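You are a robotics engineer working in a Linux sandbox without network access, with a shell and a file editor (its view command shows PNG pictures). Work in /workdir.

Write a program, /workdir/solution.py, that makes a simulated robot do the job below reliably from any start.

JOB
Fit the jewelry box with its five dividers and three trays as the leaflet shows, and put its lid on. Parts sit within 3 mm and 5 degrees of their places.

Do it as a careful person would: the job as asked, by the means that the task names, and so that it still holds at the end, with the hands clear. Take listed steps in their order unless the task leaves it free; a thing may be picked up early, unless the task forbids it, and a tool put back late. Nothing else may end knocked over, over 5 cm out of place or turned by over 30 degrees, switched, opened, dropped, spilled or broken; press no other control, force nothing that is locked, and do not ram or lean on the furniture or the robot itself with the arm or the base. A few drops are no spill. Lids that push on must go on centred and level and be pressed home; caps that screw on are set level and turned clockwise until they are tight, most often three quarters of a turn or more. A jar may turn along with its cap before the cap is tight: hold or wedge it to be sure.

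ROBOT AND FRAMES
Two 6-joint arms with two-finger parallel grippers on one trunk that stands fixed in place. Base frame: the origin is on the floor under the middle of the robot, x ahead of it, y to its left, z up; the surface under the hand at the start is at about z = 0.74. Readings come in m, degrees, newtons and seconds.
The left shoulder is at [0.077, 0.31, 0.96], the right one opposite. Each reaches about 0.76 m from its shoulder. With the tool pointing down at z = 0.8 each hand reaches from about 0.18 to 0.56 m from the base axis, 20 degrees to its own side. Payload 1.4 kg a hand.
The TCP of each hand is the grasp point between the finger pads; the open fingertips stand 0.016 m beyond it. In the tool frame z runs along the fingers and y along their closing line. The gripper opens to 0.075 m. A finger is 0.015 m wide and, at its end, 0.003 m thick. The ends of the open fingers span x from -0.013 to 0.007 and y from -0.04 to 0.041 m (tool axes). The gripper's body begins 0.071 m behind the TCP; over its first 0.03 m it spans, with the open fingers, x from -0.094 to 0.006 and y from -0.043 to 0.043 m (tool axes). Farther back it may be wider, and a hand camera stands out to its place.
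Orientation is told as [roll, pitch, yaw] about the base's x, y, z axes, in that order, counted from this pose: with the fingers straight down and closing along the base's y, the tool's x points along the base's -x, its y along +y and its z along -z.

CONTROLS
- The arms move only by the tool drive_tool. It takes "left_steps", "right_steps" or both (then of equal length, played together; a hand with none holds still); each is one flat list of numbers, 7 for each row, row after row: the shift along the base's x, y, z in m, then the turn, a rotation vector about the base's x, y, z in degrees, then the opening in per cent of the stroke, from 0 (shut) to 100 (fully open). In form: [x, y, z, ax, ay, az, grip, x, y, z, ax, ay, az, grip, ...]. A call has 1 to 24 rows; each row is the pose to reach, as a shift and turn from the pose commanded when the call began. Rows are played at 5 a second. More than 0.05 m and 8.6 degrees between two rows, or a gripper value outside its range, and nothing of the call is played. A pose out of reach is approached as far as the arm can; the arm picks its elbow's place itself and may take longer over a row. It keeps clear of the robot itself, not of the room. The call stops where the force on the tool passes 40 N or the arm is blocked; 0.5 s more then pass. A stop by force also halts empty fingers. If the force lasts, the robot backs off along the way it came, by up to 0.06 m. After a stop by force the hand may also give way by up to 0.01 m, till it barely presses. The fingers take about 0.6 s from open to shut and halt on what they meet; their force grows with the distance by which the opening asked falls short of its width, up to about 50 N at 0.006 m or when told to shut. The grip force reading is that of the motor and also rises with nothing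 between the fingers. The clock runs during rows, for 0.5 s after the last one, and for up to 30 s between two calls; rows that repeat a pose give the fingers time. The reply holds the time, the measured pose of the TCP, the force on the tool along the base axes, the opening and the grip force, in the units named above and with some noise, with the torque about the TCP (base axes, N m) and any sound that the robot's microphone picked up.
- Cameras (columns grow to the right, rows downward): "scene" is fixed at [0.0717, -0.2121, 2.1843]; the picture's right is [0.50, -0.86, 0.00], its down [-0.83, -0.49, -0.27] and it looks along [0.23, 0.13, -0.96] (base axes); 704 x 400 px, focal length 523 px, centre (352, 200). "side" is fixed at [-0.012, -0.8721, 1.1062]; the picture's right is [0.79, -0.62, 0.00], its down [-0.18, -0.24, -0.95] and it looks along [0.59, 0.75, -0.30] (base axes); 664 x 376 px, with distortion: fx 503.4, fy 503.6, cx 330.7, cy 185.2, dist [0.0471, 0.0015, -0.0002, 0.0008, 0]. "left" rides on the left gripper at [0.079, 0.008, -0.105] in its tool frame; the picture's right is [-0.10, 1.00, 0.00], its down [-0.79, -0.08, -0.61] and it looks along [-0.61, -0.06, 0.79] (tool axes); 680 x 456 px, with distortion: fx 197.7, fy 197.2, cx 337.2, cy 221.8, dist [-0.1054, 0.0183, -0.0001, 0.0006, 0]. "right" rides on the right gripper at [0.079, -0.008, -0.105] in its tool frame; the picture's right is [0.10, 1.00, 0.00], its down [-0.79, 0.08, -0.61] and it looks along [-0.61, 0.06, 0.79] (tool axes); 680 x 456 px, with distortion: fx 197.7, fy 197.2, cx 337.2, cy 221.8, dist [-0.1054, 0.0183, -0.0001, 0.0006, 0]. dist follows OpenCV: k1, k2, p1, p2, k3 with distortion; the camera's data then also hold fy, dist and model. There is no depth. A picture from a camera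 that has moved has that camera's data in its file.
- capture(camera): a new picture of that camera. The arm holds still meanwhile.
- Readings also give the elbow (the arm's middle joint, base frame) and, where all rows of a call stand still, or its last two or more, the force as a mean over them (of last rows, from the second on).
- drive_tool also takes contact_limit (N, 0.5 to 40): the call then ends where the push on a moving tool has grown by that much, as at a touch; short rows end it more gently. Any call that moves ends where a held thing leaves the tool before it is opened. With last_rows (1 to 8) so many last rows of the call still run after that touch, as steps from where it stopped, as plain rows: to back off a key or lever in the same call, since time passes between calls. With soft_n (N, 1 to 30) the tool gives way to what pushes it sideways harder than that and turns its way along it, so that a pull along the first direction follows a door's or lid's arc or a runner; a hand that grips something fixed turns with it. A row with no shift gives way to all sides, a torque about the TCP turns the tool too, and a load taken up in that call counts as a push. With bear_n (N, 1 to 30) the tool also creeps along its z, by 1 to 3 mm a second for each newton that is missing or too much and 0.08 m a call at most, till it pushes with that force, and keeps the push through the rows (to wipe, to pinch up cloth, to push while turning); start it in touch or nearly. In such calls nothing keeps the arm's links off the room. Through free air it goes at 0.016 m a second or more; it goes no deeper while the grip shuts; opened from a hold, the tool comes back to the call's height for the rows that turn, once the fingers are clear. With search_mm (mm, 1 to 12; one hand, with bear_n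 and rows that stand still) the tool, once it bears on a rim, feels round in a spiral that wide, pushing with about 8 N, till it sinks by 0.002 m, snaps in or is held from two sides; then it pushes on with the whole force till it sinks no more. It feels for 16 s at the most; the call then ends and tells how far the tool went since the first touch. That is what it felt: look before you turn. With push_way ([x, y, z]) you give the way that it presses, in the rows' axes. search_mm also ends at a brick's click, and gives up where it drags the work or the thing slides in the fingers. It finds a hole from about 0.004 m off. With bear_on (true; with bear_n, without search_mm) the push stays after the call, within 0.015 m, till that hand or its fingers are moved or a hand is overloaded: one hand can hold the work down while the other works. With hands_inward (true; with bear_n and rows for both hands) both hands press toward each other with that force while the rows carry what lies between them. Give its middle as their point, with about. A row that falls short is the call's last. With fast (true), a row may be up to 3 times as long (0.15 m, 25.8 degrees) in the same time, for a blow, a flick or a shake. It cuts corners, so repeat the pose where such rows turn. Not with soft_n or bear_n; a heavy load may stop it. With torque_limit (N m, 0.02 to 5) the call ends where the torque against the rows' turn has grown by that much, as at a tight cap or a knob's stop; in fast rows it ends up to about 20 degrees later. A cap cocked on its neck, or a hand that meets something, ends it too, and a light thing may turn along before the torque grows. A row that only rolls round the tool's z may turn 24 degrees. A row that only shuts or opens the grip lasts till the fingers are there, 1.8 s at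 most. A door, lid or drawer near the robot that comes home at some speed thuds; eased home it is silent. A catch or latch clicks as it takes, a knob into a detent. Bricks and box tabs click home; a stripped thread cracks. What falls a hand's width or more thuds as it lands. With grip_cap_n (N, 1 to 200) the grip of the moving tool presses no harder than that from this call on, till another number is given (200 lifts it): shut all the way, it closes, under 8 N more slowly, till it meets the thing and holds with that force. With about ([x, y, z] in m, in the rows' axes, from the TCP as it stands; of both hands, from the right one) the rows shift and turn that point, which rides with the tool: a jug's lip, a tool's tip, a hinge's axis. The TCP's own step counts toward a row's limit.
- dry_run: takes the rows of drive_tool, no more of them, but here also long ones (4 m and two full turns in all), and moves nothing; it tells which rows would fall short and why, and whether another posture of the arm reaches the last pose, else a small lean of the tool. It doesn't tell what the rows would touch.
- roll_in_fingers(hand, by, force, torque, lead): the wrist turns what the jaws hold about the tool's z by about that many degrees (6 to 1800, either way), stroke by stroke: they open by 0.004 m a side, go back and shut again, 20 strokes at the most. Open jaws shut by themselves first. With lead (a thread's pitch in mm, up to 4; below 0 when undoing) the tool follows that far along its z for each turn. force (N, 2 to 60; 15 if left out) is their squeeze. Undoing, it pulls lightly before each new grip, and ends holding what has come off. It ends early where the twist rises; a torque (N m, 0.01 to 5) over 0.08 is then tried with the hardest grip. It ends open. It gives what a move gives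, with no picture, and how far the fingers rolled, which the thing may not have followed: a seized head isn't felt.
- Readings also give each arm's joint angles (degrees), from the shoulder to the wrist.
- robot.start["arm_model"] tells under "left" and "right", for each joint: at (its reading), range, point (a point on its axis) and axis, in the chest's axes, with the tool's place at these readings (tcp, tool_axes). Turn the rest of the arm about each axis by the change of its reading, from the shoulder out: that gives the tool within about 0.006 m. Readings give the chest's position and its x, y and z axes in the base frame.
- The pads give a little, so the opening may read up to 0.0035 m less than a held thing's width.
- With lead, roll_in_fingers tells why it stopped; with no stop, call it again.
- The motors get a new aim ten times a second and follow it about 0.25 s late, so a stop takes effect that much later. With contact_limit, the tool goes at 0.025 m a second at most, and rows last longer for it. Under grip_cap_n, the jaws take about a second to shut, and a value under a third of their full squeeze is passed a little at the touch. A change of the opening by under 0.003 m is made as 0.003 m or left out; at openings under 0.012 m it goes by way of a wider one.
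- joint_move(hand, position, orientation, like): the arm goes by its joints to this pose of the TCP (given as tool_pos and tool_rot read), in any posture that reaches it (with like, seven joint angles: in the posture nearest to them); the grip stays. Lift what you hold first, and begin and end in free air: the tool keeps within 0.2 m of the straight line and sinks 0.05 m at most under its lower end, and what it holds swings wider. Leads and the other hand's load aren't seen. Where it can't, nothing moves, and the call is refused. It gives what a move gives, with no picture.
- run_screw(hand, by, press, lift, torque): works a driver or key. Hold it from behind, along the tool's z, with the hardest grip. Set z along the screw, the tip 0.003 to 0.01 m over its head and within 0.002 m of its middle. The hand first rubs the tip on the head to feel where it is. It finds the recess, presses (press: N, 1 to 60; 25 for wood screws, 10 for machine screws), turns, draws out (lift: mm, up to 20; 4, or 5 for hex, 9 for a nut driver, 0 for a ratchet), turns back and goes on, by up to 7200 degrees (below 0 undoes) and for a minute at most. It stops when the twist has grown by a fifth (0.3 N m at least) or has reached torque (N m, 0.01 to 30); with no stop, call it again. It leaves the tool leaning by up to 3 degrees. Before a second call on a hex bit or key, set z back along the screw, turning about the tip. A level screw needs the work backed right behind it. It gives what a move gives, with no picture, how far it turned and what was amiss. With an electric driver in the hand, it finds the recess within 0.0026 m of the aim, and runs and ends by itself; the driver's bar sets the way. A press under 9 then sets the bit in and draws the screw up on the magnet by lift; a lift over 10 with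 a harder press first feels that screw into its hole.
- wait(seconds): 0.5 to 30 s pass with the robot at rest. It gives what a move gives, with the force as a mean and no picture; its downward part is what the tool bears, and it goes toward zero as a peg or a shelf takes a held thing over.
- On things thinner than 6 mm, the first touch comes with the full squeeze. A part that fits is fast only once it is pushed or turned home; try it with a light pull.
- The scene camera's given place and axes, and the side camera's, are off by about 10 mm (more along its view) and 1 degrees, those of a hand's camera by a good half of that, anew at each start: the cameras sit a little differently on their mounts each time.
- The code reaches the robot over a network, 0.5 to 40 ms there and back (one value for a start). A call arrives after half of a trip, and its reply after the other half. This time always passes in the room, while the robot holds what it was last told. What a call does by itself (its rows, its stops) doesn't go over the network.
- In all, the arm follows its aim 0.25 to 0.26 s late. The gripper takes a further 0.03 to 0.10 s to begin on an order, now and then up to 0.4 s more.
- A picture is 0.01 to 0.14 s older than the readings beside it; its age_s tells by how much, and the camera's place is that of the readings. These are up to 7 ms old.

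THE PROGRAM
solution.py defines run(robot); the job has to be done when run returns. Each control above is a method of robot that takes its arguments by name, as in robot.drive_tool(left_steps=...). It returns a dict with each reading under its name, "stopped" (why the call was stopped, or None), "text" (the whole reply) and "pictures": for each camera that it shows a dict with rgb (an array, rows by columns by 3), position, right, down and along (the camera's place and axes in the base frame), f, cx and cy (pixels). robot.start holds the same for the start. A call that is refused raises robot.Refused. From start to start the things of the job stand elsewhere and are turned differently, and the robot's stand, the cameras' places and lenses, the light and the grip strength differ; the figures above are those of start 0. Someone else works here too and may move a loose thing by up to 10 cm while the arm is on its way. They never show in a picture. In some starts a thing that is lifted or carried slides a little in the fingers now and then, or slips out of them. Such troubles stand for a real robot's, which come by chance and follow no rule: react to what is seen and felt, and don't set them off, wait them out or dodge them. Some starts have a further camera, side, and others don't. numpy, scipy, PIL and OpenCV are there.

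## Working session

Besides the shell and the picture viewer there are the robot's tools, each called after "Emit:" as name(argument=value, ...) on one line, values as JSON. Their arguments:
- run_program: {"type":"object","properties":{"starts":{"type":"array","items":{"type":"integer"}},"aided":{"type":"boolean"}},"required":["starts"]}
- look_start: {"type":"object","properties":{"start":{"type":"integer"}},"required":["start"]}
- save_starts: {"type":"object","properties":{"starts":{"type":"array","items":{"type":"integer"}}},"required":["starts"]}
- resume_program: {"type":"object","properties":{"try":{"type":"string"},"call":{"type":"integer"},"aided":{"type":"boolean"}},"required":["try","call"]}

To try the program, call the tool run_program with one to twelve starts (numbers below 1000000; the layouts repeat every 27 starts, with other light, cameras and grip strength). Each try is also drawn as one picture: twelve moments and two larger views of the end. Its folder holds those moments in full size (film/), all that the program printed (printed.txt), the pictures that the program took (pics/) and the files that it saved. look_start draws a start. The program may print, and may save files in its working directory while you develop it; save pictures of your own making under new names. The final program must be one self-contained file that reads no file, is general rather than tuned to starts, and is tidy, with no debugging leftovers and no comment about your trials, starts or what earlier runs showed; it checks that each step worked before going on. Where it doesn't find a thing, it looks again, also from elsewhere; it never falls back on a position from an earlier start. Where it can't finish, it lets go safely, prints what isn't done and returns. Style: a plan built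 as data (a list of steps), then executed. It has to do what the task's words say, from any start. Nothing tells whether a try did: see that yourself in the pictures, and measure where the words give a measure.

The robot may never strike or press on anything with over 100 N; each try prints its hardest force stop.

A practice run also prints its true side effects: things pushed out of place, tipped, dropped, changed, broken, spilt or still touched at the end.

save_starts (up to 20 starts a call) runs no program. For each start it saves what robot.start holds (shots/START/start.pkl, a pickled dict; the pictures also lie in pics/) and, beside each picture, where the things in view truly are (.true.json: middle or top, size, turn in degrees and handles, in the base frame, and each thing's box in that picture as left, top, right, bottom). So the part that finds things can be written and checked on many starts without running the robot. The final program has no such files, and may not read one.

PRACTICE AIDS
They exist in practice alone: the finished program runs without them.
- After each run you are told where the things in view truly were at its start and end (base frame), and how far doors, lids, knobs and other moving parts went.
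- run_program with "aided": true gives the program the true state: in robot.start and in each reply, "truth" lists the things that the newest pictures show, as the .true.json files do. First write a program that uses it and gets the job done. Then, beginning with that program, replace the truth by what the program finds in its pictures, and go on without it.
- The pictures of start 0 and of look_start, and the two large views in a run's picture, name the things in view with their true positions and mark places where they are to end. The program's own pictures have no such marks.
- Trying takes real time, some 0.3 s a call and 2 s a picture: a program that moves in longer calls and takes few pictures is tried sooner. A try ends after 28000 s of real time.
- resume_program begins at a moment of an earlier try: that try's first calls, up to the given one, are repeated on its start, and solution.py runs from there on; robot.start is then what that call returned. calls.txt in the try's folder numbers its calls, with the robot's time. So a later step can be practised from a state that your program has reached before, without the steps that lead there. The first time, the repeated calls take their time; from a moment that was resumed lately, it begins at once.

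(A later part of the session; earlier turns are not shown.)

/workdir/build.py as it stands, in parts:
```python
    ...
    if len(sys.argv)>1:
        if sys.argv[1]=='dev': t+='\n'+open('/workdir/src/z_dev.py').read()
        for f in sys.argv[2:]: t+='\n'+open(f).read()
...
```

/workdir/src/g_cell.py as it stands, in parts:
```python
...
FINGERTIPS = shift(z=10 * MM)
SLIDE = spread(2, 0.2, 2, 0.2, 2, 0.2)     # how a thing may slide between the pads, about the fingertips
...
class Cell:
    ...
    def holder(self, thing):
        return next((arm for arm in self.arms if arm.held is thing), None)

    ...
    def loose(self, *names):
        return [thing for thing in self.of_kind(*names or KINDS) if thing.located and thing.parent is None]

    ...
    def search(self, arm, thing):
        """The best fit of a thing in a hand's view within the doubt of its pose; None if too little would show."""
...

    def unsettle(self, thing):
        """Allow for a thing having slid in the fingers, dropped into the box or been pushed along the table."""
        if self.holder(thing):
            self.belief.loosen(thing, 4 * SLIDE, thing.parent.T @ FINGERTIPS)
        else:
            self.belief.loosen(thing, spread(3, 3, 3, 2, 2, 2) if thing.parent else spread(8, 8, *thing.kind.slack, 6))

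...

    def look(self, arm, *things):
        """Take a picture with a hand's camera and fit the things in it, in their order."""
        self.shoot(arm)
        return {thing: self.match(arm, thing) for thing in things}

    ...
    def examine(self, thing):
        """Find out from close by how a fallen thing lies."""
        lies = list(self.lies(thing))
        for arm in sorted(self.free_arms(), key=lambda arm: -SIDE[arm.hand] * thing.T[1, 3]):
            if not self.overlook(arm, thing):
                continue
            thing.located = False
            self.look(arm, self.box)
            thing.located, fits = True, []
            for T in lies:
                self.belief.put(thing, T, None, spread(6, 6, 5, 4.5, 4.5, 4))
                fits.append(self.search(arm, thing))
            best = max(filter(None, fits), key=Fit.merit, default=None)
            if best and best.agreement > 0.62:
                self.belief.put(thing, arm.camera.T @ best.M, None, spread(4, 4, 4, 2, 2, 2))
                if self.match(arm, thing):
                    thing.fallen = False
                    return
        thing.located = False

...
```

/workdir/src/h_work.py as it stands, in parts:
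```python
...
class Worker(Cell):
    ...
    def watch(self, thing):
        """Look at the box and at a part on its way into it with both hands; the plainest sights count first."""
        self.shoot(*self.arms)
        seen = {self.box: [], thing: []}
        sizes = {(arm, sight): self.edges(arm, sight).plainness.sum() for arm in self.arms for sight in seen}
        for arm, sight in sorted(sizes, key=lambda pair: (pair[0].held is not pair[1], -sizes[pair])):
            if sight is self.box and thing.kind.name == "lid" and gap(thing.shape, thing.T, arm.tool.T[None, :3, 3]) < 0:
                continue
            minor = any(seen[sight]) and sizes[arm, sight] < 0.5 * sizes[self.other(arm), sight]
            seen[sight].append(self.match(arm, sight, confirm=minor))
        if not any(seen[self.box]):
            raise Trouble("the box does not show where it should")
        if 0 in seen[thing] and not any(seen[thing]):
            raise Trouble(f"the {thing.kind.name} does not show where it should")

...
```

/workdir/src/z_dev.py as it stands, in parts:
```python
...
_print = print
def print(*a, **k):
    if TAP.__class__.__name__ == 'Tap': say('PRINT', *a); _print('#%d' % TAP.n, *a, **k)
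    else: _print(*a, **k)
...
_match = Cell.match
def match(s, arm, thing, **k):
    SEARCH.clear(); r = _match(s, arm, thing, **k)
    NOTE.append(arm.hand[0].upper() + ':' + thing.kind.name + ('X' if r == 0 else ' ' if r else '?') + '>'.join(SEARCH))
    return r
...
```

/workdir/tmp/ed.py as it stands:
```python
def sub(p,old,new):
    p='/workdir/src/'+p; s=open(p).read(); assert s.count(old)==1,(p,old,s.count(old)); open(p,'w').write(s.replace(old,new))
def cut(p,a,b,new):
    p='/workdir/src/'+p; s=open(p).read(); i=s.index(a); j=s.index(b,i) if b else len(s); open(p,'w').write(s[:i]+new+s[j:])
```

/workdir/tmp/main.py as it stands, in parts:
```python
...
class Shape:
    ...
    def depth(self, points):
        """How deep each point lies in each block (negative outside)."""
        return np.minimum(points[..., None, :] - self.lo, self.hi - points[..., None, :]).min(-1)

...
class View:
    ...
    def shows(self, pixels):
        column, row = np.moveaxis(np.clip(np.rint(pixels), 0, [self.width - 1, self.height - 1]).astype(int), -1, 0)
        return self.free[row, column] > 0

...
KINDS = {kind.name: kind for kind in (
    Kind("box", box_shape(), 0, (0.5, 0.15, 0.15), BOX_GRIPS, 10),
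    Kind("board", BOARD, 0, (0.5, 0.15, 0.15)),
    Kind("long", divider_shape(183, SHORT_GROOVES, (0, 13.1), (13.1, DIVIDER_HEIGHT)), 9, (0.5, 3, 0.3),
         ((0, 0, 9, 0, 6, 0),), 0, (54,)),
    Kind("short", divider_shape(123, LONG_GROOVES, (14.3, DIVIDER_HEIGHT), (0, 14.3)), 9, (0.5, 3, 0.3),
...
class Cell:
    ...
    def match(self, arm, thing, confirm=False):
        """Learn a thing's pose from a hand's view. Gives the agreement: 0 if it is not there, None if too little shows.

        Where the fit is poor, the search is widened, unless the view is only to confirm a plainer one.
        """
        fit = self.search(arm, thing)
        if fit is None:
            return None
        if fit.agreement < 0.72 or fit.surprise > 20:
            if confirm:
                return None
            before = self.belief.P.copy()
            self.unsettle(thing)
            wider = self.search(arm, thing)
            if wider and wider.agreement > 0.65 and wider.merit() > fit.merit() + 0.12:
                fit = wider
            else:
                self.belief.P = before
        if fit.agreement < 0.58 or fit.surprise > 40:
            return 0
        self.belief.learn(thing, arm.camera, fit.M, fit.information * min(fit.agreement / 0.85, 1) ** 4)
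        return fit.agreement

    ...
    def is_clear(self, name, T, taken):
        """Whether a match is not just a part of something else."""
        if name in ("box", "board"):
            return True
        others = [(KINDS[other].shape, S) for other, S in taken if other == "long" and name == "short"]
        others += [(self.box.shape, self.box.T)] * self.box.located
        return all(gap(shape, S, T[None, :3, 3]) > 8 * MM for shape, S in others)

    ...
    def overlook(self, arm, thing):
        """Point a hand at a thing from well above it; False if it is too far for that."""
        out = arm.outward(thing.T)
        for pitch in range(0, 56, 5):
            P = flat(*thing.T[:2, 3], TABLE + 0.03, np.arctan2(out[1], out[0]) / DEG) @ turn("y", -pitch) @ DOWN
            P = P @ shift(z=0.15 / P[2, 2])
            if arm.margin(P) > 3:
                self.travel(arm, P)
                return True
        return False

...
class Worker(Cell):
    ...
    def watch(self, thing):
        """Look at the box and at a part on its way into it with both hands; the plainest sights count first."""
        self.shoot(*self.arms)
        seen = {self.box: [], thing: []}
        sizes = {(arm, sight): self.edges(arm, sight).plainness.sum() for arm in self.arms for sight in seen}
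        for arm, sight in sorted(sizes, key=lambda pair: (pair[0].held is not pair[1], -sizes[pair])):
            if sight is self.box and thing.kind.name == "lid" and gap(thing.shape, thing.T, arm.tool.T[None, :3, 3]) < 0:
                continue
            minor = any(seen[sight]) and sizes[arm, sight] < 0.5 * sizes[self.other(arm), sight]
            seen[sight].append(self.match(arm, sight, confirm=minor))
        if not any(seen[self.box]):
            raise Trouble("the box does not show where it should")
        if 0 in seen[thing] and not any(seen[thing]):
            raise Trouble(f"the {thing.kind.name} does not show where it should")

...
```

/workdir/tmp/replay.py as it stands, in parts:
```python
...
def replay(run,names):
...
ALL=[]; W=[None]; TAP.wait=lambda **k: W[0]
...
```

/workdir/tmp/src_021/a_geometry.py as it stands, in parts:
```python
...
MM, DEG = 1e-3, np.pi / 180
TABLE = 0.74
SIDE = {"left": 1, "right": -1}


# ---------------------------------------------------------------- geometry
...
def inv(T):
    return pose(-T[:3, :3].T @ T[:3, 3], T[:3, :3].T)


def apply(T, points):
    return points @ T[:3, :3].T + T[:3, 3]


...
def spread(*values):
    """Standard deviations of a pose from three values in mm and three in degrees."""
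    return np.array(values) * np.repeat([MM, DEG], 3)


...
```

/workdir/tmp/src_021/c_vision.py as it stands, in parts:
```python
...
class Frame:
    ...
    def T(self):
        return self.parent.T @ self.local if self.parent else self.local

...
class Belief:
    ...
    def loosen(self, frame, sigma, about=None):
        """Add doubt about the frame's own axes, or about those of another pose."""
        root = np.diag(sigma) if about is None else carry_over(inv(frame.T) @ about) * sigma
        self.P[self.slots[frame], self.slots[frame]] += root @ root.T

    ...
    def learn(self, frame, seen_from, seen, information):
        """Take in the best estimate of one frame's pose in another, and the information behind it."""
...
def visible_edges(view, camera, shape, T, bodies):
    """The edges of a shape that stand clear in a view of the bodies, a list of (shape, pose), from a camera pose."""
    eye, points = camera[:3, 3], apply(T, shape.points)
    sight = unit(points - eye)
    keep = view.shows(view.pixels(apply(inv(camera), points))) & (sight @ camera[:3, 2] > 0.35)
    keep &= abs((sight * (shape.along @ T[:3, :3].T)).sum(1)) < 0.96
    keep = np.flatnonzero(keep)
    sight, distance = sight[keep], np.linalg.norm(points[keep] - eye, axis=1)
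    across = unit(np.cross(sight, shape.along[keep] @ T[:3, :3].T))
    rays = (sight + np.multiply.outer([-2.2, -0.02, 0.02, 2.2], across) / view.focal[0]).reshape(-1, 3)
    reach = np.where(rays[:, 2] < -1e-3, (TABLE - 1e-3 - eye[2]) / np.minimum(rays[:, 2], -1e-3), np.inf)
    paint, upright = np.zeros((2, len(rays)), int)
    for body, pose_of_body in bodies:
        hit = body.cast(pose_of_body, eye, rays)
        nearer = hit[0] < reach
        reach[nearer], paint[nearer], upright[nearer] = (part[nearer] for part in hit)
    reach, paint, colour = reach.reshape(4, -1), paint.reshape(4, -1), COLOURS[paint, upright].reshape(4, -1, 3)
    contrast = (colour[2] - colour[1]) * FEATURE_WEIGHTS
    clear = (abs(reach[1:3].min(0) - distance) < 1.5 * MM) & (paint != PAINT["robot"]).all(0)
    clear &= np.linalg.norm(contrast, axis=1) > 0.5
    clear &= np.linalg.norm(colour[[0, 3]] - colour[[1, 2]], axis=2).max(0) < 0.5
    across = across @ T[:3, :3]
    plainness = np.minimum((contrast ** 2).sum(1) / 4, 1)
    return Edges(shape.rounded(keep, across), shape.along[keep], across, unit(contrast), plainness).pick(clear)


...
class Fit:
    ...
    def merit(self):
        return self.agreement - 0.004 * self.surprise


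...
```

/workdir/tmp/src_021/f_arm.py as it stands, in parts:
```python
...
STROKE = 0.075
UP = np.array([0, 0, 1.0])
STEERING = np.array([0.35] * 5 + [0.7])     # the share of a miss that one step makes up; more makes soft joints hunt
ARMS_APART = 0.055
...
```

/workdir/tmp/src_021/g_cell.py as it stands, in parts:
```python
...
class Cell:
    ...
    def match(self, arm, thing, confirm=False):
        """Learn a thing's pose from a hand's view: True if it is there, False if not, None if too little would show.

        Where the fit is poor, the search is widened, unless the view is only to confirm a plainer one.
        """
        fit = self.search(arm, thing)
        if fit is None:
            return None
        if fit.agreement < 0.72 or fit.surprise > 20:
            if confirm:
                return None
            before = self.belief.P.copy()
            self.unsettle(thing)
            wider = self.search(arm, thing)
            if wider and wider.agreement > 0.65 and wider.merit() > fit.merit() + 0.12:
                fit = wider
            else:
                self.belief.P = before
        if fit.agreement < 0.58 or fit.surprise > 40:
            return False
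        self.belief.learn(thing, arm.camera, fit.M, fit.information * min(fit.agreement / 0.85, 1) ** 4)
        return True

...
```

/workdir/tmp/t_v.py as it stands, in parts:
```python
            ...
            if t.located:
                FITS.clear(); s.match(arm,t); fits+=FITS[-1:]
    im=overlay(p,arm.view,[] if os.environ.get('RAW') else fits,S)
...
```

View /workdir/tmp/a.png

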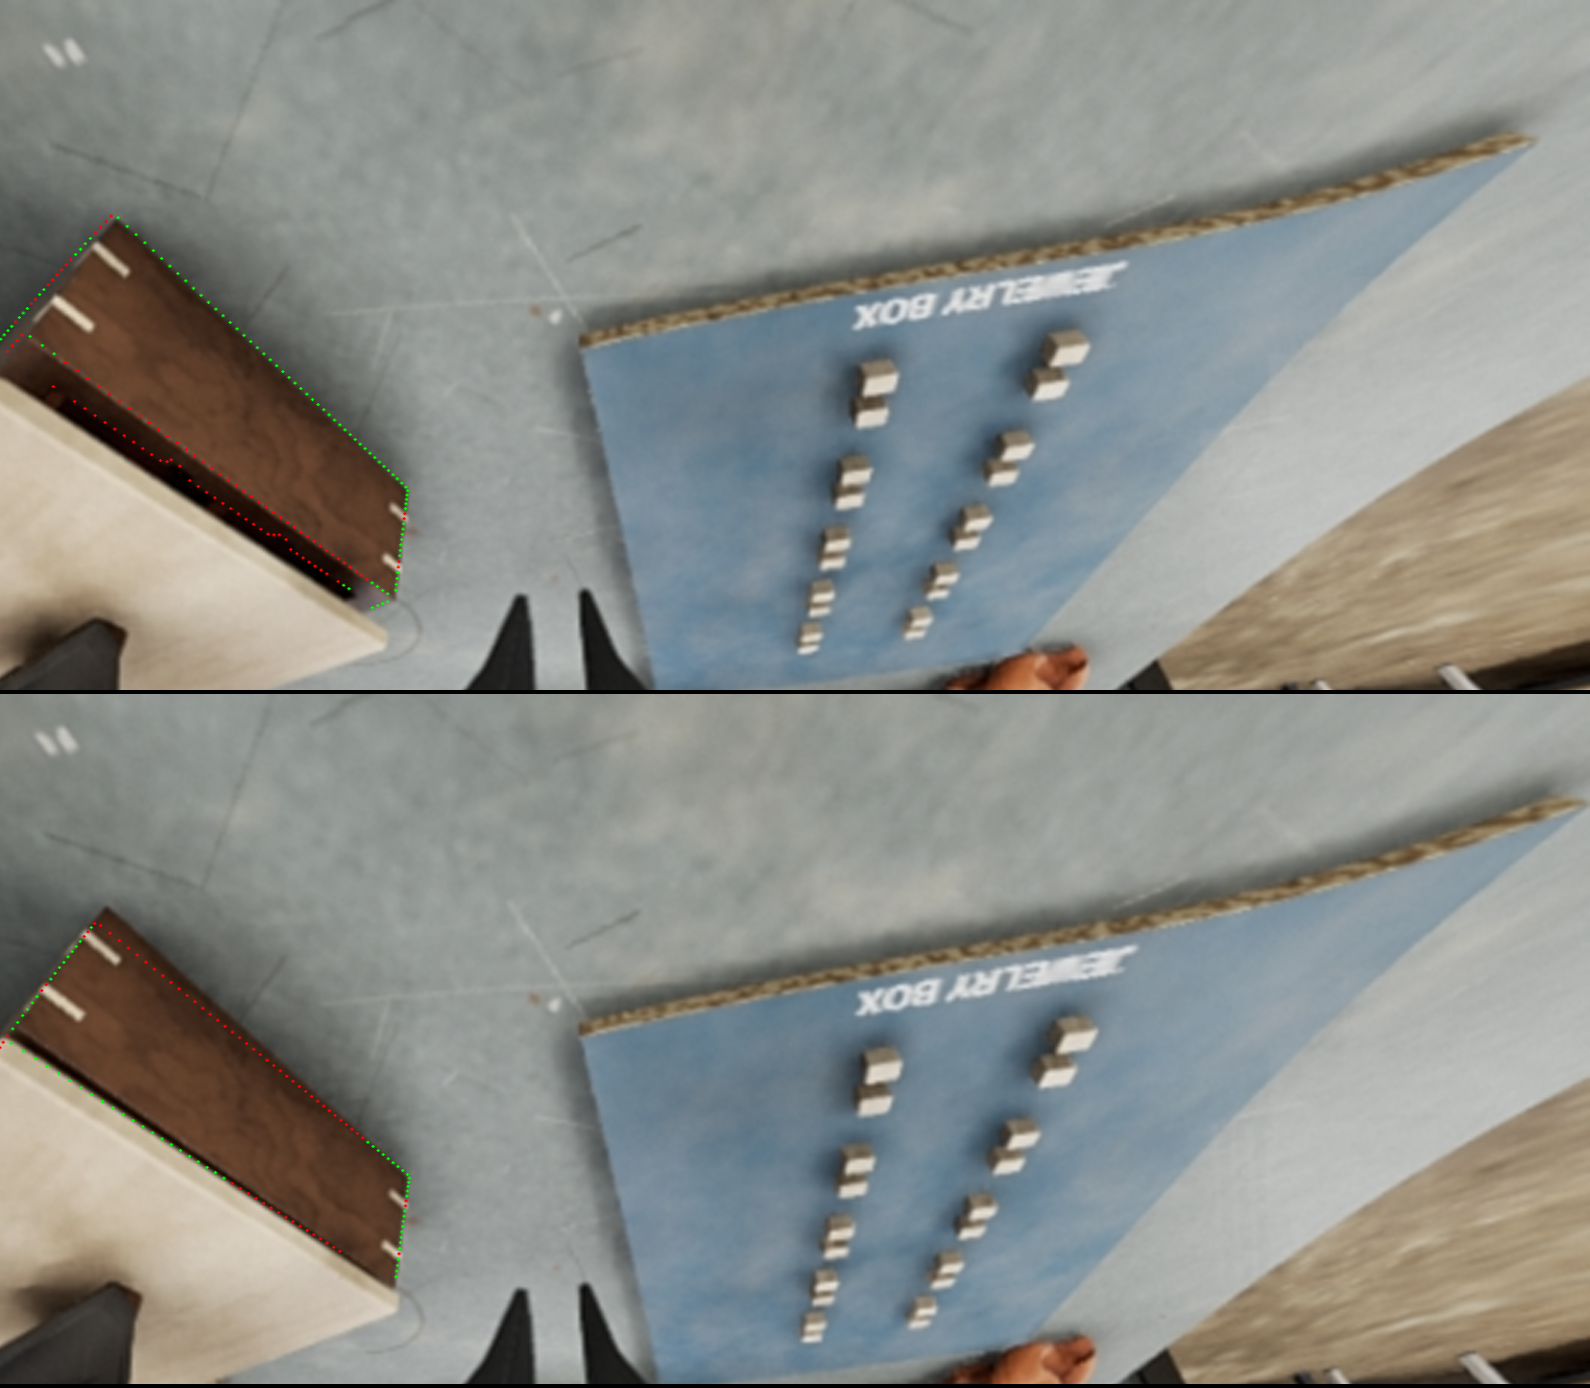

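```bash
cd /workdir; cat tmp/t_w.py; cat tmp/replay.py; ls runs/022_start66/snap | grep -E "052[0-9]|053"; python tmp/t_w.py red 022_start66:529
```

```text
exec(open('tmp/dev.py').read())
# usage: t_w.py kind run:n ...   (n = number of the 2nd picture of a watch); replays the watch and draws final belief
name=sys.argv[1]; rows=[]; S=float(os.environ.get('S',1.4))
for a in sys.argv[2:]:
    run,n=a.split(':'); n=int(n)
    s=snap(run,n); ps={p['name']:p for p in (pic(run,n-1),pic(run,n))}
    s.picture=lambda c: ps[c]
    ts=s.of_kind(name); t=next((x for x in ts if s.holder(x)),None) or [x for x in ts if x.parent is s.box and x.place is None][0]
    GOAL[0]=np.eye(4); TAP.truth=log(run)[n-1][2].get('truth') or []
    if isinstance(TAP.truth,dict): TAP.truth=TAP.truth['things']
    try: s.watch(t)
    except Trouble as e: print(e)
    ims=[]
    for arm in s.arms:
        fits=[(s.edges(arm,x),Fit(inv(arm.camera.T)@x.T,0,0,0),0) for x in (s.box,t)]
        im=overlay(ps[arm.hand],arm.view,[] if os.environ.get('RAW') else [f for f in fits if len(f[0].points)],S)
        ims.append(im[:int(300*S)])
    rows.append(np.hstack(ims))
cv2.imwrite('tmp/a.png',np.vstack(rows))
exec(open('tmp/dev.py').read())
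import re
# usage: replay.py kinds run ...  : replays every seat phase with the current watch()
def pics(run):
    ns=sorted(int(x[-8:-4]) for x in glob.glob(f'/workdir/runs/{run}/snap/snap_*'))
    fs=sorted((x for x in glob.glob(f'/workdir/runs/{run}/pics/*.png') if '/000_' not in x),key=lambda x:int(os.path.basename(x).split('_')[0]))
    return dict(zip(ns,fs))
def load(f):
    d=json.load(open(f[:-3]+'json')); d['rgb']=cv2.imread(f)[...,::-1].copy(); return d
QUIET=not os.environ.get('V')
def say(*a):
    if not QUIET: _print('#%d'%TAP.n,*a)
def replay(run,names):
    L=log(run); P=pics(run); lines=open(f'runs/{run}/say.txt').read().splitlines()
    ev={}
    for l in lines:
        m=re.match(r'#(\d+) +(\w+|====)',l)
        if m: ev.setdefault(int(m[1]),[]).append(m[2])
    for f in sorted(glob.glob(f'runs/{run}/snap/seat_*')):
        n0=int(f[-8:-4]); s=snap(run,n0,'seat'); arm=next(a for a in s.arms if a.held); t=arm.held
        if t.kind.name not in names: continue
        if globals().get('PREP'): PREP(s)
        GOAL[0]=shift(z=(BOX_RIM-t.kind.ledges[0])*MM); errs=[]; first=True; lowered=False; n=n0; out=''
        while n<len(L):
            n+=1; TAP.n=n; name,k,r=L[n-1]; e=ev.get(n,[])
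            if name=='drive_tool':
                W[0]=r; a=s.arms['right_steps' in k]; rows=k[a.hand+'_steps']
                if a.held and rows[-1]>1:
                    s.belief.put(t,t.T,s.box,spread(0.8,0.8,1.2,1.5,0.8,0.7)); a.held=None; lowered=False
                a.follow(a.reading(r)); a.width=r[a.hand+'_gripper_width']
                if 'lower' in e and a.held: lowered=True
            elif name=='wait': W[0]=r
            else:
                tr=r.get('truth') or []; TAP.truth=tr['things'] if isinstance(tr,dict) else tr
                if 'look' in e:
                    s.picture=lambda c: load(P[n]); s.look(s.arms[k['camera']=='right'],s.box)
                if 'watch' in e:
                    s.picture=lambda c: load(P[n-1 if c=='left' else n])
                    if first: s.belief.loosen(t,SLIDE,arm.tool.T@FINGERTIPS)
                    if lowered:
                        s.belief.loosen(t,SLIDE/3,arm.tool.T@FINGERTIPS); s.belief.loosen(s.box,spread(0.7,0.7,0,0,0,0.3))
                    first=lowered=False
                    try: s.watch(t)
                    except Trouble as x: out+=' T%d'%n
                    x=err(s,t)
                    if x: errs.append([float(v) for v in re.findall(r'-?\d+\.?\d*',x)])
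            if set(e)&{'PRINT','truth','====','DROP','survey'}: break
        if errs:
            errs=np.array(errs); _print(run,n0,t.kind.name,arm.hand,len(errs),'mean',errs.mean(0),'max',abs(errs).max(0),'last',errs[-1],out,flush=True); ALL.append(errs)
ALL=[]; W=[None]; TAP.wait=lambda **k: W[0]
if __name__=='__main__':
    for run in sys.argv[2:]: replay(run,sys.argv[1].split(','))
    A=np.concatenate(ALL); _print('rms %.2f %.2f %.2f'%tuple(np.sqrt((A**2).mean(0))),'mean',A.mean(0),'n',len(A))
seat_0521.pkl
snap_0521.pkl
snap_0524.pkl
snap_0528.pkl
snap_0529.pkl
snap_0538.pkl
snap_0539.pkl
#0 watch R:red 0.91/350/s0 L:box 0.96/360/s0 R:box?0.58/184/s10 L:red 0.91/123/s5 rel [-47.    5.1  88.2   1.3  -1.   -1.5] ERR [-7.  -9.4  3.2]
```

View /workdir/tmp/a.png

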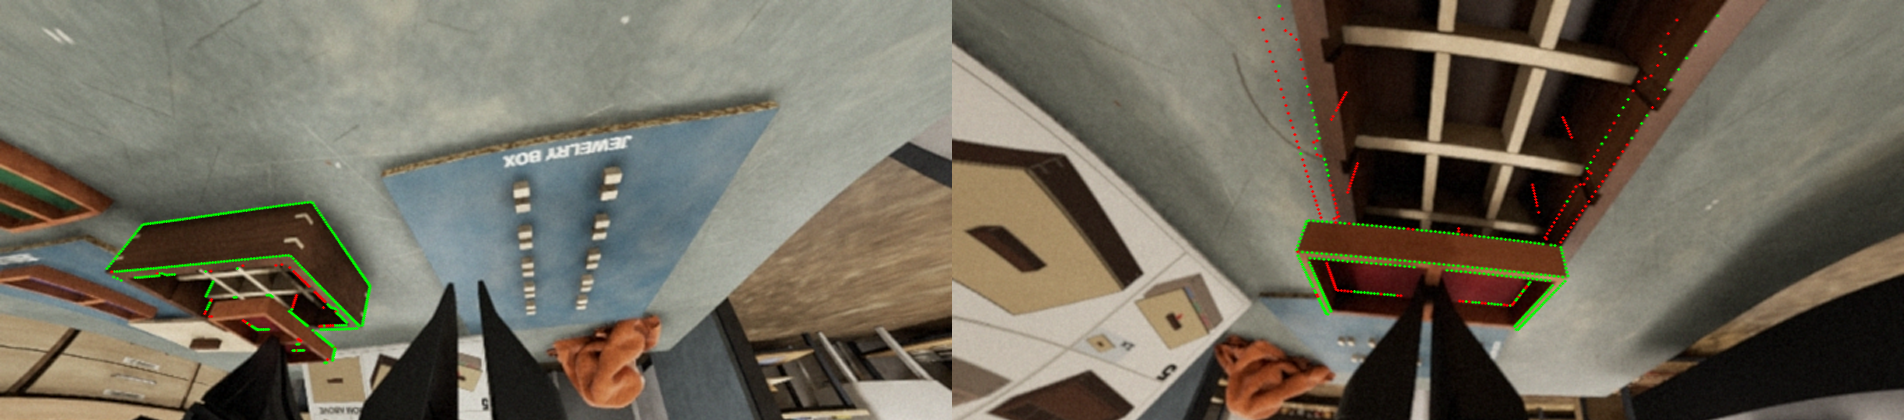

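```bash
cd /workdir; (python tmp/replay.py lid 022_start72 022_start70 022_start57 022_start73 022_start68 022_start60 022_start80 022_start78 > tmp/r0.txt 2>&1 &); python tmp/replay.py red,green 022_start66 021_start10 021_start25 021_start4 022_start74 022_start80 022_start70 > tmp/r1.txt 2>&1; sleep 20; cat tmp/r0.txt tmp/r1.txt
```

```text
022_start72 756 lid right 2 mean [ 1.3 -0.4  0.5] max [1.6 0.7 1. ] last [ 1.6 -0.2 -0.1]  T772
022_start72 777 lid right 13 mean [-0.2 -0.6  2. ] max [1.5 1.6 2.5] last [0.2 0.2 1.3] 
022_start72 909 lid right 9 mean [ 0.9 -0.1 -0.1] max [1.6 0.5 0.5] last [ 0.8 -0.1  0.2] 
022_start70 736 lid right 12 mean [-0.6  1.1  1.8] max [1.5 2.7 3.1] last [-0.1  1.4  1.2]  T753
022_start57 761 lid right 6 mean [ 1.5  1.3 -0.2] max [2.6 1.7 0.8] last [-0.3  1.1  0.6] 
022_start73 744 lid right 6 mean [1.5 0.7 0.2] max [2.5 1.8 0.7] last [ 0.6 -0.   0.7] 
022_start68 745 lid right 9 mean [1.3 0.4 0.3] max [2.3 0.9 0.9] last [0.5 0.9 0.6] 
022_start60 783 lid right 9 mean [0.8 0.4 0.3] max [1.8 1.3 0.7] last [ 0.7 -0.   0.6] 
022_start80 800 lid right 6 mean [0.6 0.5 0.5] max [1.8 1.3 1.3] last [0.1 0.  0.5] 
022_start78 739 lid right 9 mean [0.5 0.5 0.3] max [1.5 1.3 0.6] last [-0.3 -0.4  0.6] 
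rms 1.10 0.93 1.19 mean [0.6 0.4 0.7] n 81
022_start66 521 red right 18 mean [-1.9 -2.3  1.1] max [7.3 9.8 4.3] last [-0.4  0.1 -0.2] 
022_start66 707 green left 6 mean [-0.1  0.   0.5] max [0.6 0.3 0.7] last [ 0.6 -0.1  0.7] 
021_start10 537 red right 9 mean [-0.   0.4  0.5] max [0.8 0.7 1.1] last [0.1 0.2 0.2] 
021_start10 647 green left 8 mean [-1.6  0.4  1.3] max [6.  3.5 3.4] last [-2.  -3.5  2.9] 
021_start10 739 green left 6 mean [-0.1  0.5  0.1] max [0.4 0.7 0.4] last [0.2 0.7 0. ] 
021_start25 500 red right 6 mean [-0.2  0.1  0.1] max [0.6 1.1 0.5] last [-0.4  1.1 -0. ] 
021_start25 585 green left 7 mean [-1.1  0.1  0.5] max [1.9 0.4 0.7] last [0.5 0.1 0.5] 
021_start4 507 red right 6 mean [-0.2  0.   0.4] max [0.6 0.3 0.8] last [-0.5 -0.1  0.2] 
021_start4 587 green left 6 mean [-0.5 -0.   0. ] max [0.9 0.6 0.3] last [-0.4 -0.3  0.2] 
022_start74 515 red right 6 mean [-0.4  0.9  0.2] max [1.1 1.7 0.8] last [-0.5  0.6 -0.5] 
022_start74 598 green left 7 mean [-0.1  0.1  0.3] max [0.8 0.6 0.9] last [-0.8  0.3  0.3] 
022_start80 499 red right 6 mean [-0.1  0.5  0.3] max [0.6 0.6 0.5] last [-0.6  0.5  0.1] 
022_start80 577 green left 6 mean [-0.   0.5  0.2] max [0.9 0.9 0.6] last [0.1 0.8 0.2] 
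022_start70 500 red right 6 mean [-0.5  0.8  0.3] max [0.8 1.4 0.6] last [-0.8  0.4  0.1] 
022_start70 578 green left 6 mean [-0.3  0.5  0.1] max [0.6 1.  0.4] last [-0.   0.3  0.2] 
rms 1.58 1.82 0.94 mean [-0.6 -0.1  0.5] n 109
```

```bash
cd /workdir; python - <<'E'
exec(open('/workdir/tmp/ed.py').read())
cut('g_cell.py','    def unsettle(self, thing):','    def look(self','''    def unsettle(self, frame):
        """Allow for a thing having slid in the fingers, been pushed along the table or dropped in, or a hand having sagged."""
        if self.holder(frame):
            self.belief.loosen(frame, 4 * SLIDE, frame.parent.T @ FINGERTIPS)
        else:
            self.belief.loosen(frame, spread(8, 8, *frame.kind.slack, 6) if frame in self.loose() else spread(3, 3, 3, 2, 2, 2))

    def match(self, arm, thing, suspects):
        """Learn a thing's pose from a hand's view. Gives the agreement: 0 if it is not there, None if it cannot tell.

        Where the fit is poor, the search is widened by doubting the suspects. Unless the thing is among
        them, the view is only to confirm a plainer one, and it counts only if it fits well.
        """
        fit = self.search(arm, thing)
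        if fit is None:
            return None
        if fit.agreement < 0.72 or fit.surprise > 20:
            before = self.belief.P.copy()
            for suspect in suspects:
                self.unsettle(suspect)
            wider = suspects and self.search(arm, thing)
            if wider and wider.agreement > (0.65 if thing in suspects else 0.75) and wider.merit() > fit.merit() + 0.12:
                fit = wider
            else:
                self.belief.P = before
                if thing not in suspects:
                    return None
        if fit.agreement < 0.58 or fit.surprise > 40:
            return 0
        self.belief.learn(thing, arm.camera, fit.M, fit.information * min(fit.agreement / 0.85, 1) ** 4)
        return fit.agreement

''')
sub('g_cell.py','{thing: self.match(arm, thing) for thing in things}','{thing: self.match(arm, thing, [thing]) for thing in things}')
sub('g_cell.py','if self.match(arm, thing):','if self.match(arm, thing, [thing]):')
sub('h_work.py','self.match(arm, sight, confirm=minor)','self.match(arm, sight, [sight] * (not minor) + [arm.error] * (sight is self.box))')
sub('z_dev.py','def match(s, arm, thing, **k):\n    SEARCH.clear(); r = _match(s, arm, thing, **k)','def match(s, arm, thing, *k):\n    SEARCH.clear(); r = _match(s, arm, thing, *k)')
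sub('c_vision.py','''    across = across @ T[:3, :3]
''','''    overhead = points[keep] + np.multiply.outer([0.008, 0.02, 0.032], UP)[:, None]
    for body, pose_of_body in bodies:
        if body is not shape:   # a crease shows by the light from above, so not under a roof
            clear &= (paint[1] != paint[2]) | (body.depth(apply(inv(pose_of_body), overhead)).max((0, 2)) < -2 * MM)
    across = across @ T[:3, :3]
''')
sub('f_arm.py','UP = np.array([0, 0, 1.0])\n','')
sub('a_geometry.py','SIDE = {"left": 1, "right": -1}\n','SIDE = {"left": 1, "right": -1}\nUP = np.array([0, 0, 1.0])\n')
E
sed -i 's/s.match(arm,t)/s.match(arm,t,[t])/' tmp/t_v.py
python build.py; (python tmp/replay.py lid 022_start72 022_start70 022_start57 022_start73 022_start68 022_start60 022_start80 022_start78 > tmp/r0.txt 2>&1 &); python tmp/replay.py red,green 022_start66 021_start10 021_start25 021_start4 022_start74 022_start80 022_start70 > tmp/r1.txt 2>&1; sleep 10; cat tmp/r0.txt tmp/r1.txt
```

```text
1707 lines
022_start72 756 lid right 2 mean [ 3.8  1.  -2.1] max [4.2 1.1 2.8] last [ 4.2  1.1 -2.8] 
022_start72 777 lid right 13 mean [ 2.6  1.2 -2.3] max [4.2 2.4 3.3] last [ 0.3  1.3 -0.7] 
022_start72 909 lid right 9 mean [ 0.6 -0.1  0.1] max [1.2 0.5 0.6] last [ 0.5 -0.2  0.6] 
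022_start70 736 lid right 12 mean [-3.1  4.2  6.3] max [ 8.5  9.3 11.9] last [-0.3  1.6  1.4] 
022_start57 761 lid right 6 mean [ 1.5  1.3 -0.2] max [2.6 1.7 0.8] last [-0.4  1.   0.6] 
022_start73 744 lid right 6 mean [1.4 0.6 0.2] max [2.4 1.7 0.6] last [ 0.7 -0.1  0.5] 
022_start68 745 lid right 9 mean [1.3 0.3 0.3] max [2.3 0.8 0.9] last [0.4 0.8 0.6] 
022_start60 783 lid right 9 mean [0.7 0.4 0.4] max [1.7 1.3 0.8] last [ 0.4 -0.1  0.8] 
022_start80 800 lid right 6 mean [0.6 0.5 0.5] max [1.8 1.3 1.4] last [0.1 0.  0.5] 
022_start78 739 lid right 9 mean [0.4 0.4 0.3] max [1.4 1.1 0.6] last [-0.4 -0.5  0.6] 
rms 2.24 2.17 2.94 mean [0.6 1.1 0.7] n 81
022_start66 521 red right 18 mean [-3.1 -3.7  1.8] max [7.3 9.7 4.2] last [-0.3  0.1 -0.1] 
022_start66 707 green left 6 mean [-0.1  0.   0.5] max [0.6 0.3 0.7] last [ 0.6 -0.1  0.7] 
021_start10 537 red right 9 mean [0.  0.4 0.5] max [0.7 0.7 1.1] last [0.1 0.2 0.2] 
021_start10 647 green left 8 mean [-3.1  1.  -0.3] max [11.5  2.2  2.2] last [-0.2  0.7  0.3] 
021_start10 739 green left 6 mean [-0.1  0.5  0.1] max [0.4 0.7 0.4] last [0.2 0.7 0. ] 
021_start25 500 red right 6 mean [-0.2  0.1  0.2] max [0.5 1.1 0.6] last [-0.4  1.1 -0. ] 
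021_start25 585 green left 7 mean [-0.7  0.1  0.4] max [1.8 0.4 0.7] last [0.5 0.1 0.5] 
021_start4 507 red right 6 mean [-0.2  0.   0.4] max [0.6 0.2 0.7] last [-0.5 -0.   0.2] 
021_start4 587 green left 6 mean [-0.7 -0.2 -0. ] max [0.9 0.6 0.4] last [-0.8 -0.5  0.1] 
022_start74 515 red right 6 mean [-0.5  1.1  0.2] max [1.1 1.7 0.8] last [-0.6  0.7 -0.5] 
022_start74 598 green left 7 mean [0.1 0.1 0.4] max [0.7 0.5 0.9] last [-0.7  0.3  0.2] 
022_start80 499 red right 6 mean [-0.1  0.5  0.3] max [0.5 0.6 0.5] last [-0.5  0.5  0.1] 
022_start80 577 green left 6 mean [-0.1  0.4  0.2] max [0.9 0.9 0.6] last [0.1 0.8 0.2] 
022_start70 500 red right 6 mean [-0.4  0.8  0.3] max [0.7 1.4 0.6] last [-0.6  0.5  0.3] 
022_start70 578 green left 6 mean [-0.2  0.5  0.2] max [0.6 1.  0.4] last [-0.   0.3  0.2] 
rms 2.24 2.02 1.00 mean [-0.9 -0.3  0.5] n 109
```

```bash
cd /workdir; python - <<'E'
exec(open('/workdir/tmp/ed.py').read())
sub('h_work.py','[arm.error] * (sight is self.box))','[arm.error] * (sight is self.box and arm.held is thing))')
E
python build.py; V=1 python tmp/replay.py red 022_start66 | head -12 | cut -c1-250;  V=1 python tmp/replay.py lid 022_start70 | cut -c1-250
```

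```text
1707 lines
#524 look L:box 0.95/418/s5
#529 watch R:red 0.91/350/s0 L:box 0.96/337/s0 R:box?0.66/218/s18>0.67/217/s12 L:red 0.91/122/s5 rel [-47.    5.1  52.3   1.3  -1.   -1.5] ERR [-7.1 -9.4  3.3]
#539 watch R:red 0.87/348/s0 L:box 0.97/341/s1 R:box?0.71/171/s32>0.68/172/s11 L:red?0.65/86/s2 rel [-55.7   0.   34.2  -0.   -0.2  -0. ] ERR [-7.3 -9.7  4.2]
#546 watch R:red 0.88/345/s0 L:box 0.98/339/s0 R:box?0.68/171/s32>0.68/172/s11 L:red 0.77/87/s3 rel [-54.6   2.4  30.1   0.4  -0.2  -0. ] ERR [-6.1 -8.4  3.1]
#560 watch R:red 0.65/349/s8>0.88/347/s3 L:box 0.99/305/s0 R:box?0.72/166/s27>0.72/166/s8 L:red 0.79/67/s2 rel [-58.7   4.8  26.6   2.1   1.2   0.1] ERR [-4.8 -6.4  2.6]
#571 watch R:red 0.88/352/s10 L:box 0.96/341/s0 R:box?0.68/167/s18>0.69/166/s5 L:red 0.75/84/s1 rel [-54.8  -0.1  32.9  -0.8  -0.8  -0.2] ERR [-4.4 -4.2  2.9]
#576 watch R:red 0.88/351/s0 L:box 0.97/340/s0 R:box?0.66/166/s21>0.66/166/s5 L:red 0.75/89/s1 rel [-56.    0.8  29.4  -0.2  -0.4  -0.5] ERR [-4.4 -4.3  2.4]
#588 watch R:red 0.89/351/s4 L:box 0.98/306/s0 R:box?0.69/165/s16>0.70/165/s4 L:red?0.70/63/s1 rel [-58.1   1.6  27.3   0.3   0.3  -0.4] ERR [-3.1 -5.   2.3]
#596 watch R:red 0.89/352/s6 L:box 0.97/342/s1 R:box?0.72/164/s9>0.71/164/s3 L:red?0.68/86/s1 rel [-54.5   0.8  34.1  -0.3  -0.5  -0.5] ERR [-3.2 -2.2  3.1]
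#602 watch R:red 0.88/353/s4 L:box 0.97/340/s0 R:box?0.71/166/s9>0.71/166/s2 L:red 0.79/95/s2 rel [-55.1   2.6  29.6  -0.4  -0.5  -0.5] ERR [-2.5 -2.3  1.6]
#612 watch R:red 0.90/352/s0 L:box 0.98/338/s0 R:box?0.67/162/s9>0.67/162/s2 L:red 0.93/111/s1 rel [-56.1   3.9  27.7   0.    0.2  -0.4] ERR [-2.3 -1.8  1.7]
#623 watch R:red 0.88/351/s3 L:box 0.97/341/s0 R:box?0.71/165/s6>0.70/165/s2 L:red 0.81/90/s0 rel [-54.2   2.   31.4  -0.6  -0.7  -0.4] ERR [-2.6 -3.1  1.4]
#739 look L:box 0.76/474/s1
#745 watch R:lid 0.91/234/s0 L:box 0.65/246/s1>0.70/245/s1 L:lid 0.99/217/s2 rel [  9.   -3.   22.4  -4.9   0.7 177.9] ERR [-0.5  0.5  1.4]
#753 watch R:lid 0.88/230/s0 L:box 0.63/150/s0>0.76/153/s1 L:lid 0.99/189/s2 rel [  -0.8   -1.2   12.2    0.7    0.2 -178.9] ERR [-0.5  1.8  1.2]
#760 watch R:lid 0.91/226/s0 L:box 0.80/140/s1 L:lid 0.97/217/s2 rel [  -1.5    0.5    9.2   -0.1    0.9 -179.2] ERR [-0.3  1.2  1.2]
#772 watch R:lid 0.84/227/s1 L:box 0.79/141/s0 L:lid 0.94/175/s5 rel [  -0.8    1.4    3.8   -0.2    0.8 -179.5] ERR [-0.8  1.2  1.8]
#782 watch R:lid 0.84/225/s1 L:box 0.78/148/s0 L:lid 0.96/192/s0 rel [  -0.1    0.2   13.7    0.4    0.7 -179.7] ERR [-1.   1.2  1.7]
#788 watch R:lid 0.89/229/s2 L:box 0.74/142/s0 L:lid 0.97/217/s0 rel [  -0.3    0.5    9.7    0.4    0.8 -179.7] ERR [-0.3  1.4  1.7]
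#804 watch R:lid 0.84/227/s1 L:box 0.67/141/s12>0.70/144/s1 L:lid 0.97/217/s2 rel [  -0.5   -1.7    3.    -0.1    0.3 -179.5] ERR [-1.5 -1.6  2. ]
#812 watch R:lid 0.87/228/s1 L:box 0.64/193/s1>0.72/206/s4 L:lid 0.96/198/s2 rel [   2.3   -2.8   14.3    1.2    0.1 -179.5] ERR [-1.7 -1.1  3.3]
#820 watch R:lid 0.85/230/s0 L:box 0.61/191/s2>0.79/188/s4 L:lid 0.97/214/s2 rel [   0.3    1.4   10.5    0.9    0.5 -179.9] ERR [-1.7  2.6  3.5]
#833 watch R:lid 0.86/229/s1 L:box 0.80/146/s1 L:lid 0.96/176/s1 rel [ -2.    1.2   3.3  -0.2  -0.1 179.7] ERR [-1.8  2.2  3.3]
#837 watch R:lid 0.87/226/s0 L:box 0.76/147/s0 L:lid 0.95/176/s0 rel [ -1.9   1.    3.2  -0.2   0.1 179.8] ERR [-1.8  2.   3.2]
#844 watch R:lid 0.98/306/s1 R:box 0.96/181/s13 L:box 0.73/145/s0 L:lid 0.95/225/s4 rel [  -0.5    0.2    1.4   -0.6   -0.5 -179.9] ERR [-0.2  1.3  1.4]
022_start70 736 lid right 12 mean [-1.   1.1  2.1] max [1.8 2.6 3.5] last [-0.2  1.3  1.4] 
rms 1.19 1.60 2.31 mean [-1.   1.1  2.1] n 12Exception ignored on flushing sys.stdout:
BrokenPipeError: [Errno 32] Broken pipe
```

```bash
cd /workdir; python - <<'E'
exec(open('/workdir/tmp/ed.py').read())
import shutil
old=open('tmp/src_021/g_cell.py').read()
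blk=old[old.index('    def unsettle(self, thing):'):old.index('    def look(self')]
blk=blk.replace("view: True if it is there, False if not, None if too little would show.","view. Gives the agreement: 0 if it is not there, None if too little shows.").replace('return False','return 0').replace('return True','return fit.agreement')
cut('g_cell.py','    def unsettle(self, frame):','    def look(self',blk)
sub('g_cell.py','{thing: self.match(arm, thing, [thing]) for thing in things}','{thing: self.match(arm, thing) for thing in things}')
sub('g_cell.py','if self.match(arm, thing, [thing]):','if self.match(arm, thing):')
sub('h_work.py','self.match(arm, sight, [sight] * (not minor) + [arm.error] * (sight is self.box and arm.held is thing))','self.match(arm, sight, confirm=minor)')
sub('z_dev.py','def match(s, arm, thing, *k):\n    SEARCH.clear(); r = _match(s, arm, thing, *k)','def match(s, arm, thing, **k):\n    SEARCH.clear(); r = _match(s, arm, thing, **k)')
E
sed -i 's/s.match(arm,t,\[t\])/s.match(arm,t)/' tmp/t_v.py
python build.py; RUNS=$(ls runs | grep -E '^02[012]' | grep -v 020_start15 | tr '\n' ' '); echo $RUNS > tmp/runs.txt
(timeout 570 python tmp/replay.py red,green,blue $RUNS > tmp/r0.txt 2>&1 &); sleep 3
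sed -i 's/minor = any(seen\[sight\]) and/minor = sight is thing and any(seen[sight]) and/' tmp/main.py
timeout 565 python tmp/replay.py red,green,blue $RUNS > tmp/r1.txt 2>&1; sleep 3; tail -n1 tmp/r0.txt tmp/r1.txt; wc -l tmp/r0.txt tmp/r1.txt
```

```text
1705 lines
==> tmp/r0.txt <==
022_start68 506 red right 6 mean [ 0.4 -0.6  0.4] max [0.8 0.9 0.7] last [ 0.6 -0.6  0.5] 

==> tmp/r1.txt <==
022_start66 789 blue right 6 mean [ 0.8 -0.2  0.4] max [1.1 0.6 0.8] last [ 1.1 -0.1  0.2] 
   61 tmp/r0.txt
   60 tmp/r1.txt
  121 total
```

```bash
cd /workdir; cat > tmp/cmp.py <<'E'
import re,sys,numpy as np
def rd(f):
    d={}
    for l in open(f):
        m=re.match(r'(\S+ \d+ \w+) \w+ (\d+) mean \[(.*?)\] max \[(.*?)\] last \[(.*?)\](.*)',l)
        if m: d[m[1]]=(np.array(m[3].split(),float),np.array(m[4].split(),float),m[6].strip())
    return d
a,b=rd(sys.argv[1]),rd(sys.argv[2]); ks=[k for k in a if k in b]
for k in ks:
    if abs(a[k][1]-b[k][1]).max()>.5 or a[k][2] or b[k][2] or a[k][1].max()>2.5: print(k,a[k][1],a[k][2],'|',b[k][1],b[k][2])
for d in (a,b): print(np.mean([d[k][0] for k in ks],0).round(2),np.mean([d[k][1] for k in ks],0).round(2),np.median([d[k][1] for k in ks],0))
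E
python tmp/cmp.py tmp/r0.txt tmp/r1.txt
```

```text
020_start25 561 red [0.6 1.1 0.3]  | [1.  1.1 3.9] 
021_start10 647 green [2.7 3.3 6.2]  | [2.3 3.3 5.1] 
021_start4 587 green [0.8 0.6 0.5]  | [2.4 0.6 0.5] 
022_start66 521 red [7.3 9.7 4.2]  | [1.  0.8 0.8] 
[ 0.02 -0.06  0.3 ] [0.95 0.97 0.88] [0.7  0.75 0.7 ]
[ 0.06 -0.01  0.29] [0.87 0.82 0.85] [0.7 0.8 0.7]
```

```bash
cd /workdir; (V=1 python tmp/replay.py red 020_start25 | cut -c1-250 > tmp/o1.txt &) ; V=1 python tmp/replay.py green 021_start4 | cut -c1-250; cat tmp/o1.txt
```

```text
#590 look R:box 0.68/358/s5>0.74/360/s4
#594 watch L:green 0.76/400/s1 R:box 0.65/367/s4>0.64/367/s1 L:box 0.82/207/s2 R:green 0.98/44/s6 rel [   2.    -6.3   47.4   -1.9   -1.  -179.3] ERR [-0.8  0.4  0.4]
#605 watch L:green 0.88/363/s0 R:box 0.69/359/s2>0.71/358/s2 L:box 0.79/218/s1 R:green 1.00/32/s1 rel [  3.    0.6  36.   -0.3  -0.5 180. ] ERR [-1.  -0.1  0. ]
#612 watch L:green 0.78/385/s0 R:box 0.71/356/s2>0.71/357/s1 L:box 0.85/193/s2 R:green 0.95/96/s1 rel [  1.3  -0.3  28.2  -0.4   0.1 179.9] ERR [-0.7 -0.6  0.2]
#622 watch L:green 0.82/401/s0 R:box 0.72/358/s1 L:box 0.88/272/s1 R:green 0.98/115/s2 rel [  3.5   0.2  18.6  -0.5  -0.1 179.9] ERR [-0.5 -0.4 -0.4]
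#636 watch L:green 0.84/274/s0 R:box 0.75/384/s1 L:box 0.87/345/s1 R:green 0.93/106/s2 rel [  0.1  -0.3   0.4  -0.    0.2 179.9] ERR [ 0.1 -0.3  0.4]
#642 watch R:box 0.73/418/s1 L:green 0.92/328/s1 L:box 0.94/295/s3 R:green 0.92/164/s0 rel [ -0.3  -0.5   0.1  -0.6   0.4 179.8] ERR [-0.4 -0.4  0.1]
021_start4 587 green left 6 mean [-0.5 -0.2  0.1] max [1.  0.6 0.4] last [-0.4 -0.4  0.1] 
rms 0.65 0.40 0.30 mean [-0.5 -0.2  0.1] n 6
#563 look L:box 0.97/462/s7
#567 watch R:red 0.89/342/s0 L:box 0.92/344/s2 R:box 0.77/172/s5 L:red 0.88/179/s0 rel [ -65.6    2.2   46.3   -2.3    1.8 -179.6] ERR [0.3 0.6 0.3]
#572 watch R:red 0.88/343/s0 L:box 0.94/347/s0 L:red 0.87/191/s12 R:box 0.71/178/s1>0.72/177/s0 rel [-52.8  -4.8  33.7  -1.4   0.7 179.9] ERR [ 0.3 -0.6 -0.3]
#577 watch R:red 0.85/343/s0 L:box 0.95/324/s0 R:boxX0.72/167/s41>0.73/165/s25 L:red?0.61/148/s27 rel [-54.1  -2.9  30.3  -0.8   0.6 179.8] ERR [-0.5 -0.6  0.3]
#598 watch R:red 0.83/337/s0 L:box 0.98/357/s0 R:box 0.69/239/s3>0.69/239/s2 L:red 0.90/113/s1 rel [-50.6  -0.3  15.8  -1.8  -0.3 180. ] ERR [ 0.5 -0.6 -0.2]
#611 watch R:red 0.84/313/s1 L:box 0.97/397/s0 R:box 0.75/267/s2 L:red 0.78/45/s1 rel [-60.    0.3  -0.1  -0.9   0.1 179.7] ERR [ 0.5 -1.1 -0.1]
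#616 watch R:red 0.91/483/s3 L:box 0.97/405/s0 R:box 0.82/297/s4 L:red 0.95/90/s0 rel [-60.2   0.6  -0.1  -0.8   0.  180. ] ERR [ 0.4 -0.8 -0.1]
020_start25 561 red right 6 mean [ 0.2 -0.5 -0. ] max [0.5 1.1 0.3] last [ 0.4 -0.8 -0.1] 
rms 0.43 0.74 0.23 mean [ 0.2 -0.5 -0. ] n 6
```

```bash
cd /workdir; python - <<'E'
exec(open('/workdir/tmp/ed.py').read())
sub('h_work.py','minor = any(seen[sight]) and','minor = sight is thing and any(seen[sight]) and')
E
cat > tmp/rp3.py <<'E'
__name__='x'; exec(open('tmp/replay.py').read())
R=float(sys.argv[1]); sh=KINDS['lid'].shape; sh.radii=np.where(abs(sh.radii-.5*MM)<1e-6,R*MM,sh.radii)
out=[]
for run in sys.argv[2:]:
    k=len(ALL); replay(run,['lid'])
    out+=[a[1:3].mean(0) for a in ALL[k:] if len(a)>2]
out=np.array(out); np.set_printoptions(precision=2); _print('MEAN',out.mean(0),'sd',out.std(0),'n',len(out))
E
python build.py; RUNS=$(ls runs | grep -E '^02[12]' | tr '\n' ' '); (python tmp/rp3.py 0.5 $RUNS > tmp/r0.txt 2>&1 &); python tmp/rp3.py 1.1 $RUNS > tmp/r1.txt 2>&1; sleep 5; cat tmp/r0.txt; tail -n1 tmp/r1.txt
```

```text
1705 lines
Traceback (most recent call last):
  File "/workdir/tmp/rp3.py", line 1, in <module>
    __name__='x'; exec(open('tmp/replay.py').read())
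                  ~~~~^^^^^^^^^^^^^^^^^^^^^^^^^^^^^^
  File "<string>", line 1, in <module>
  File "<string>", line 3, in <module>
  File "devsol", line 706, in <module>
AttributeError: 'NoneType' object has no attribute '__dict__'. Did you mean: '__dir__'?
AttributeError: 'NoneType' object has no attribute '__dict__'. Did you mean: '__dir__'?
```

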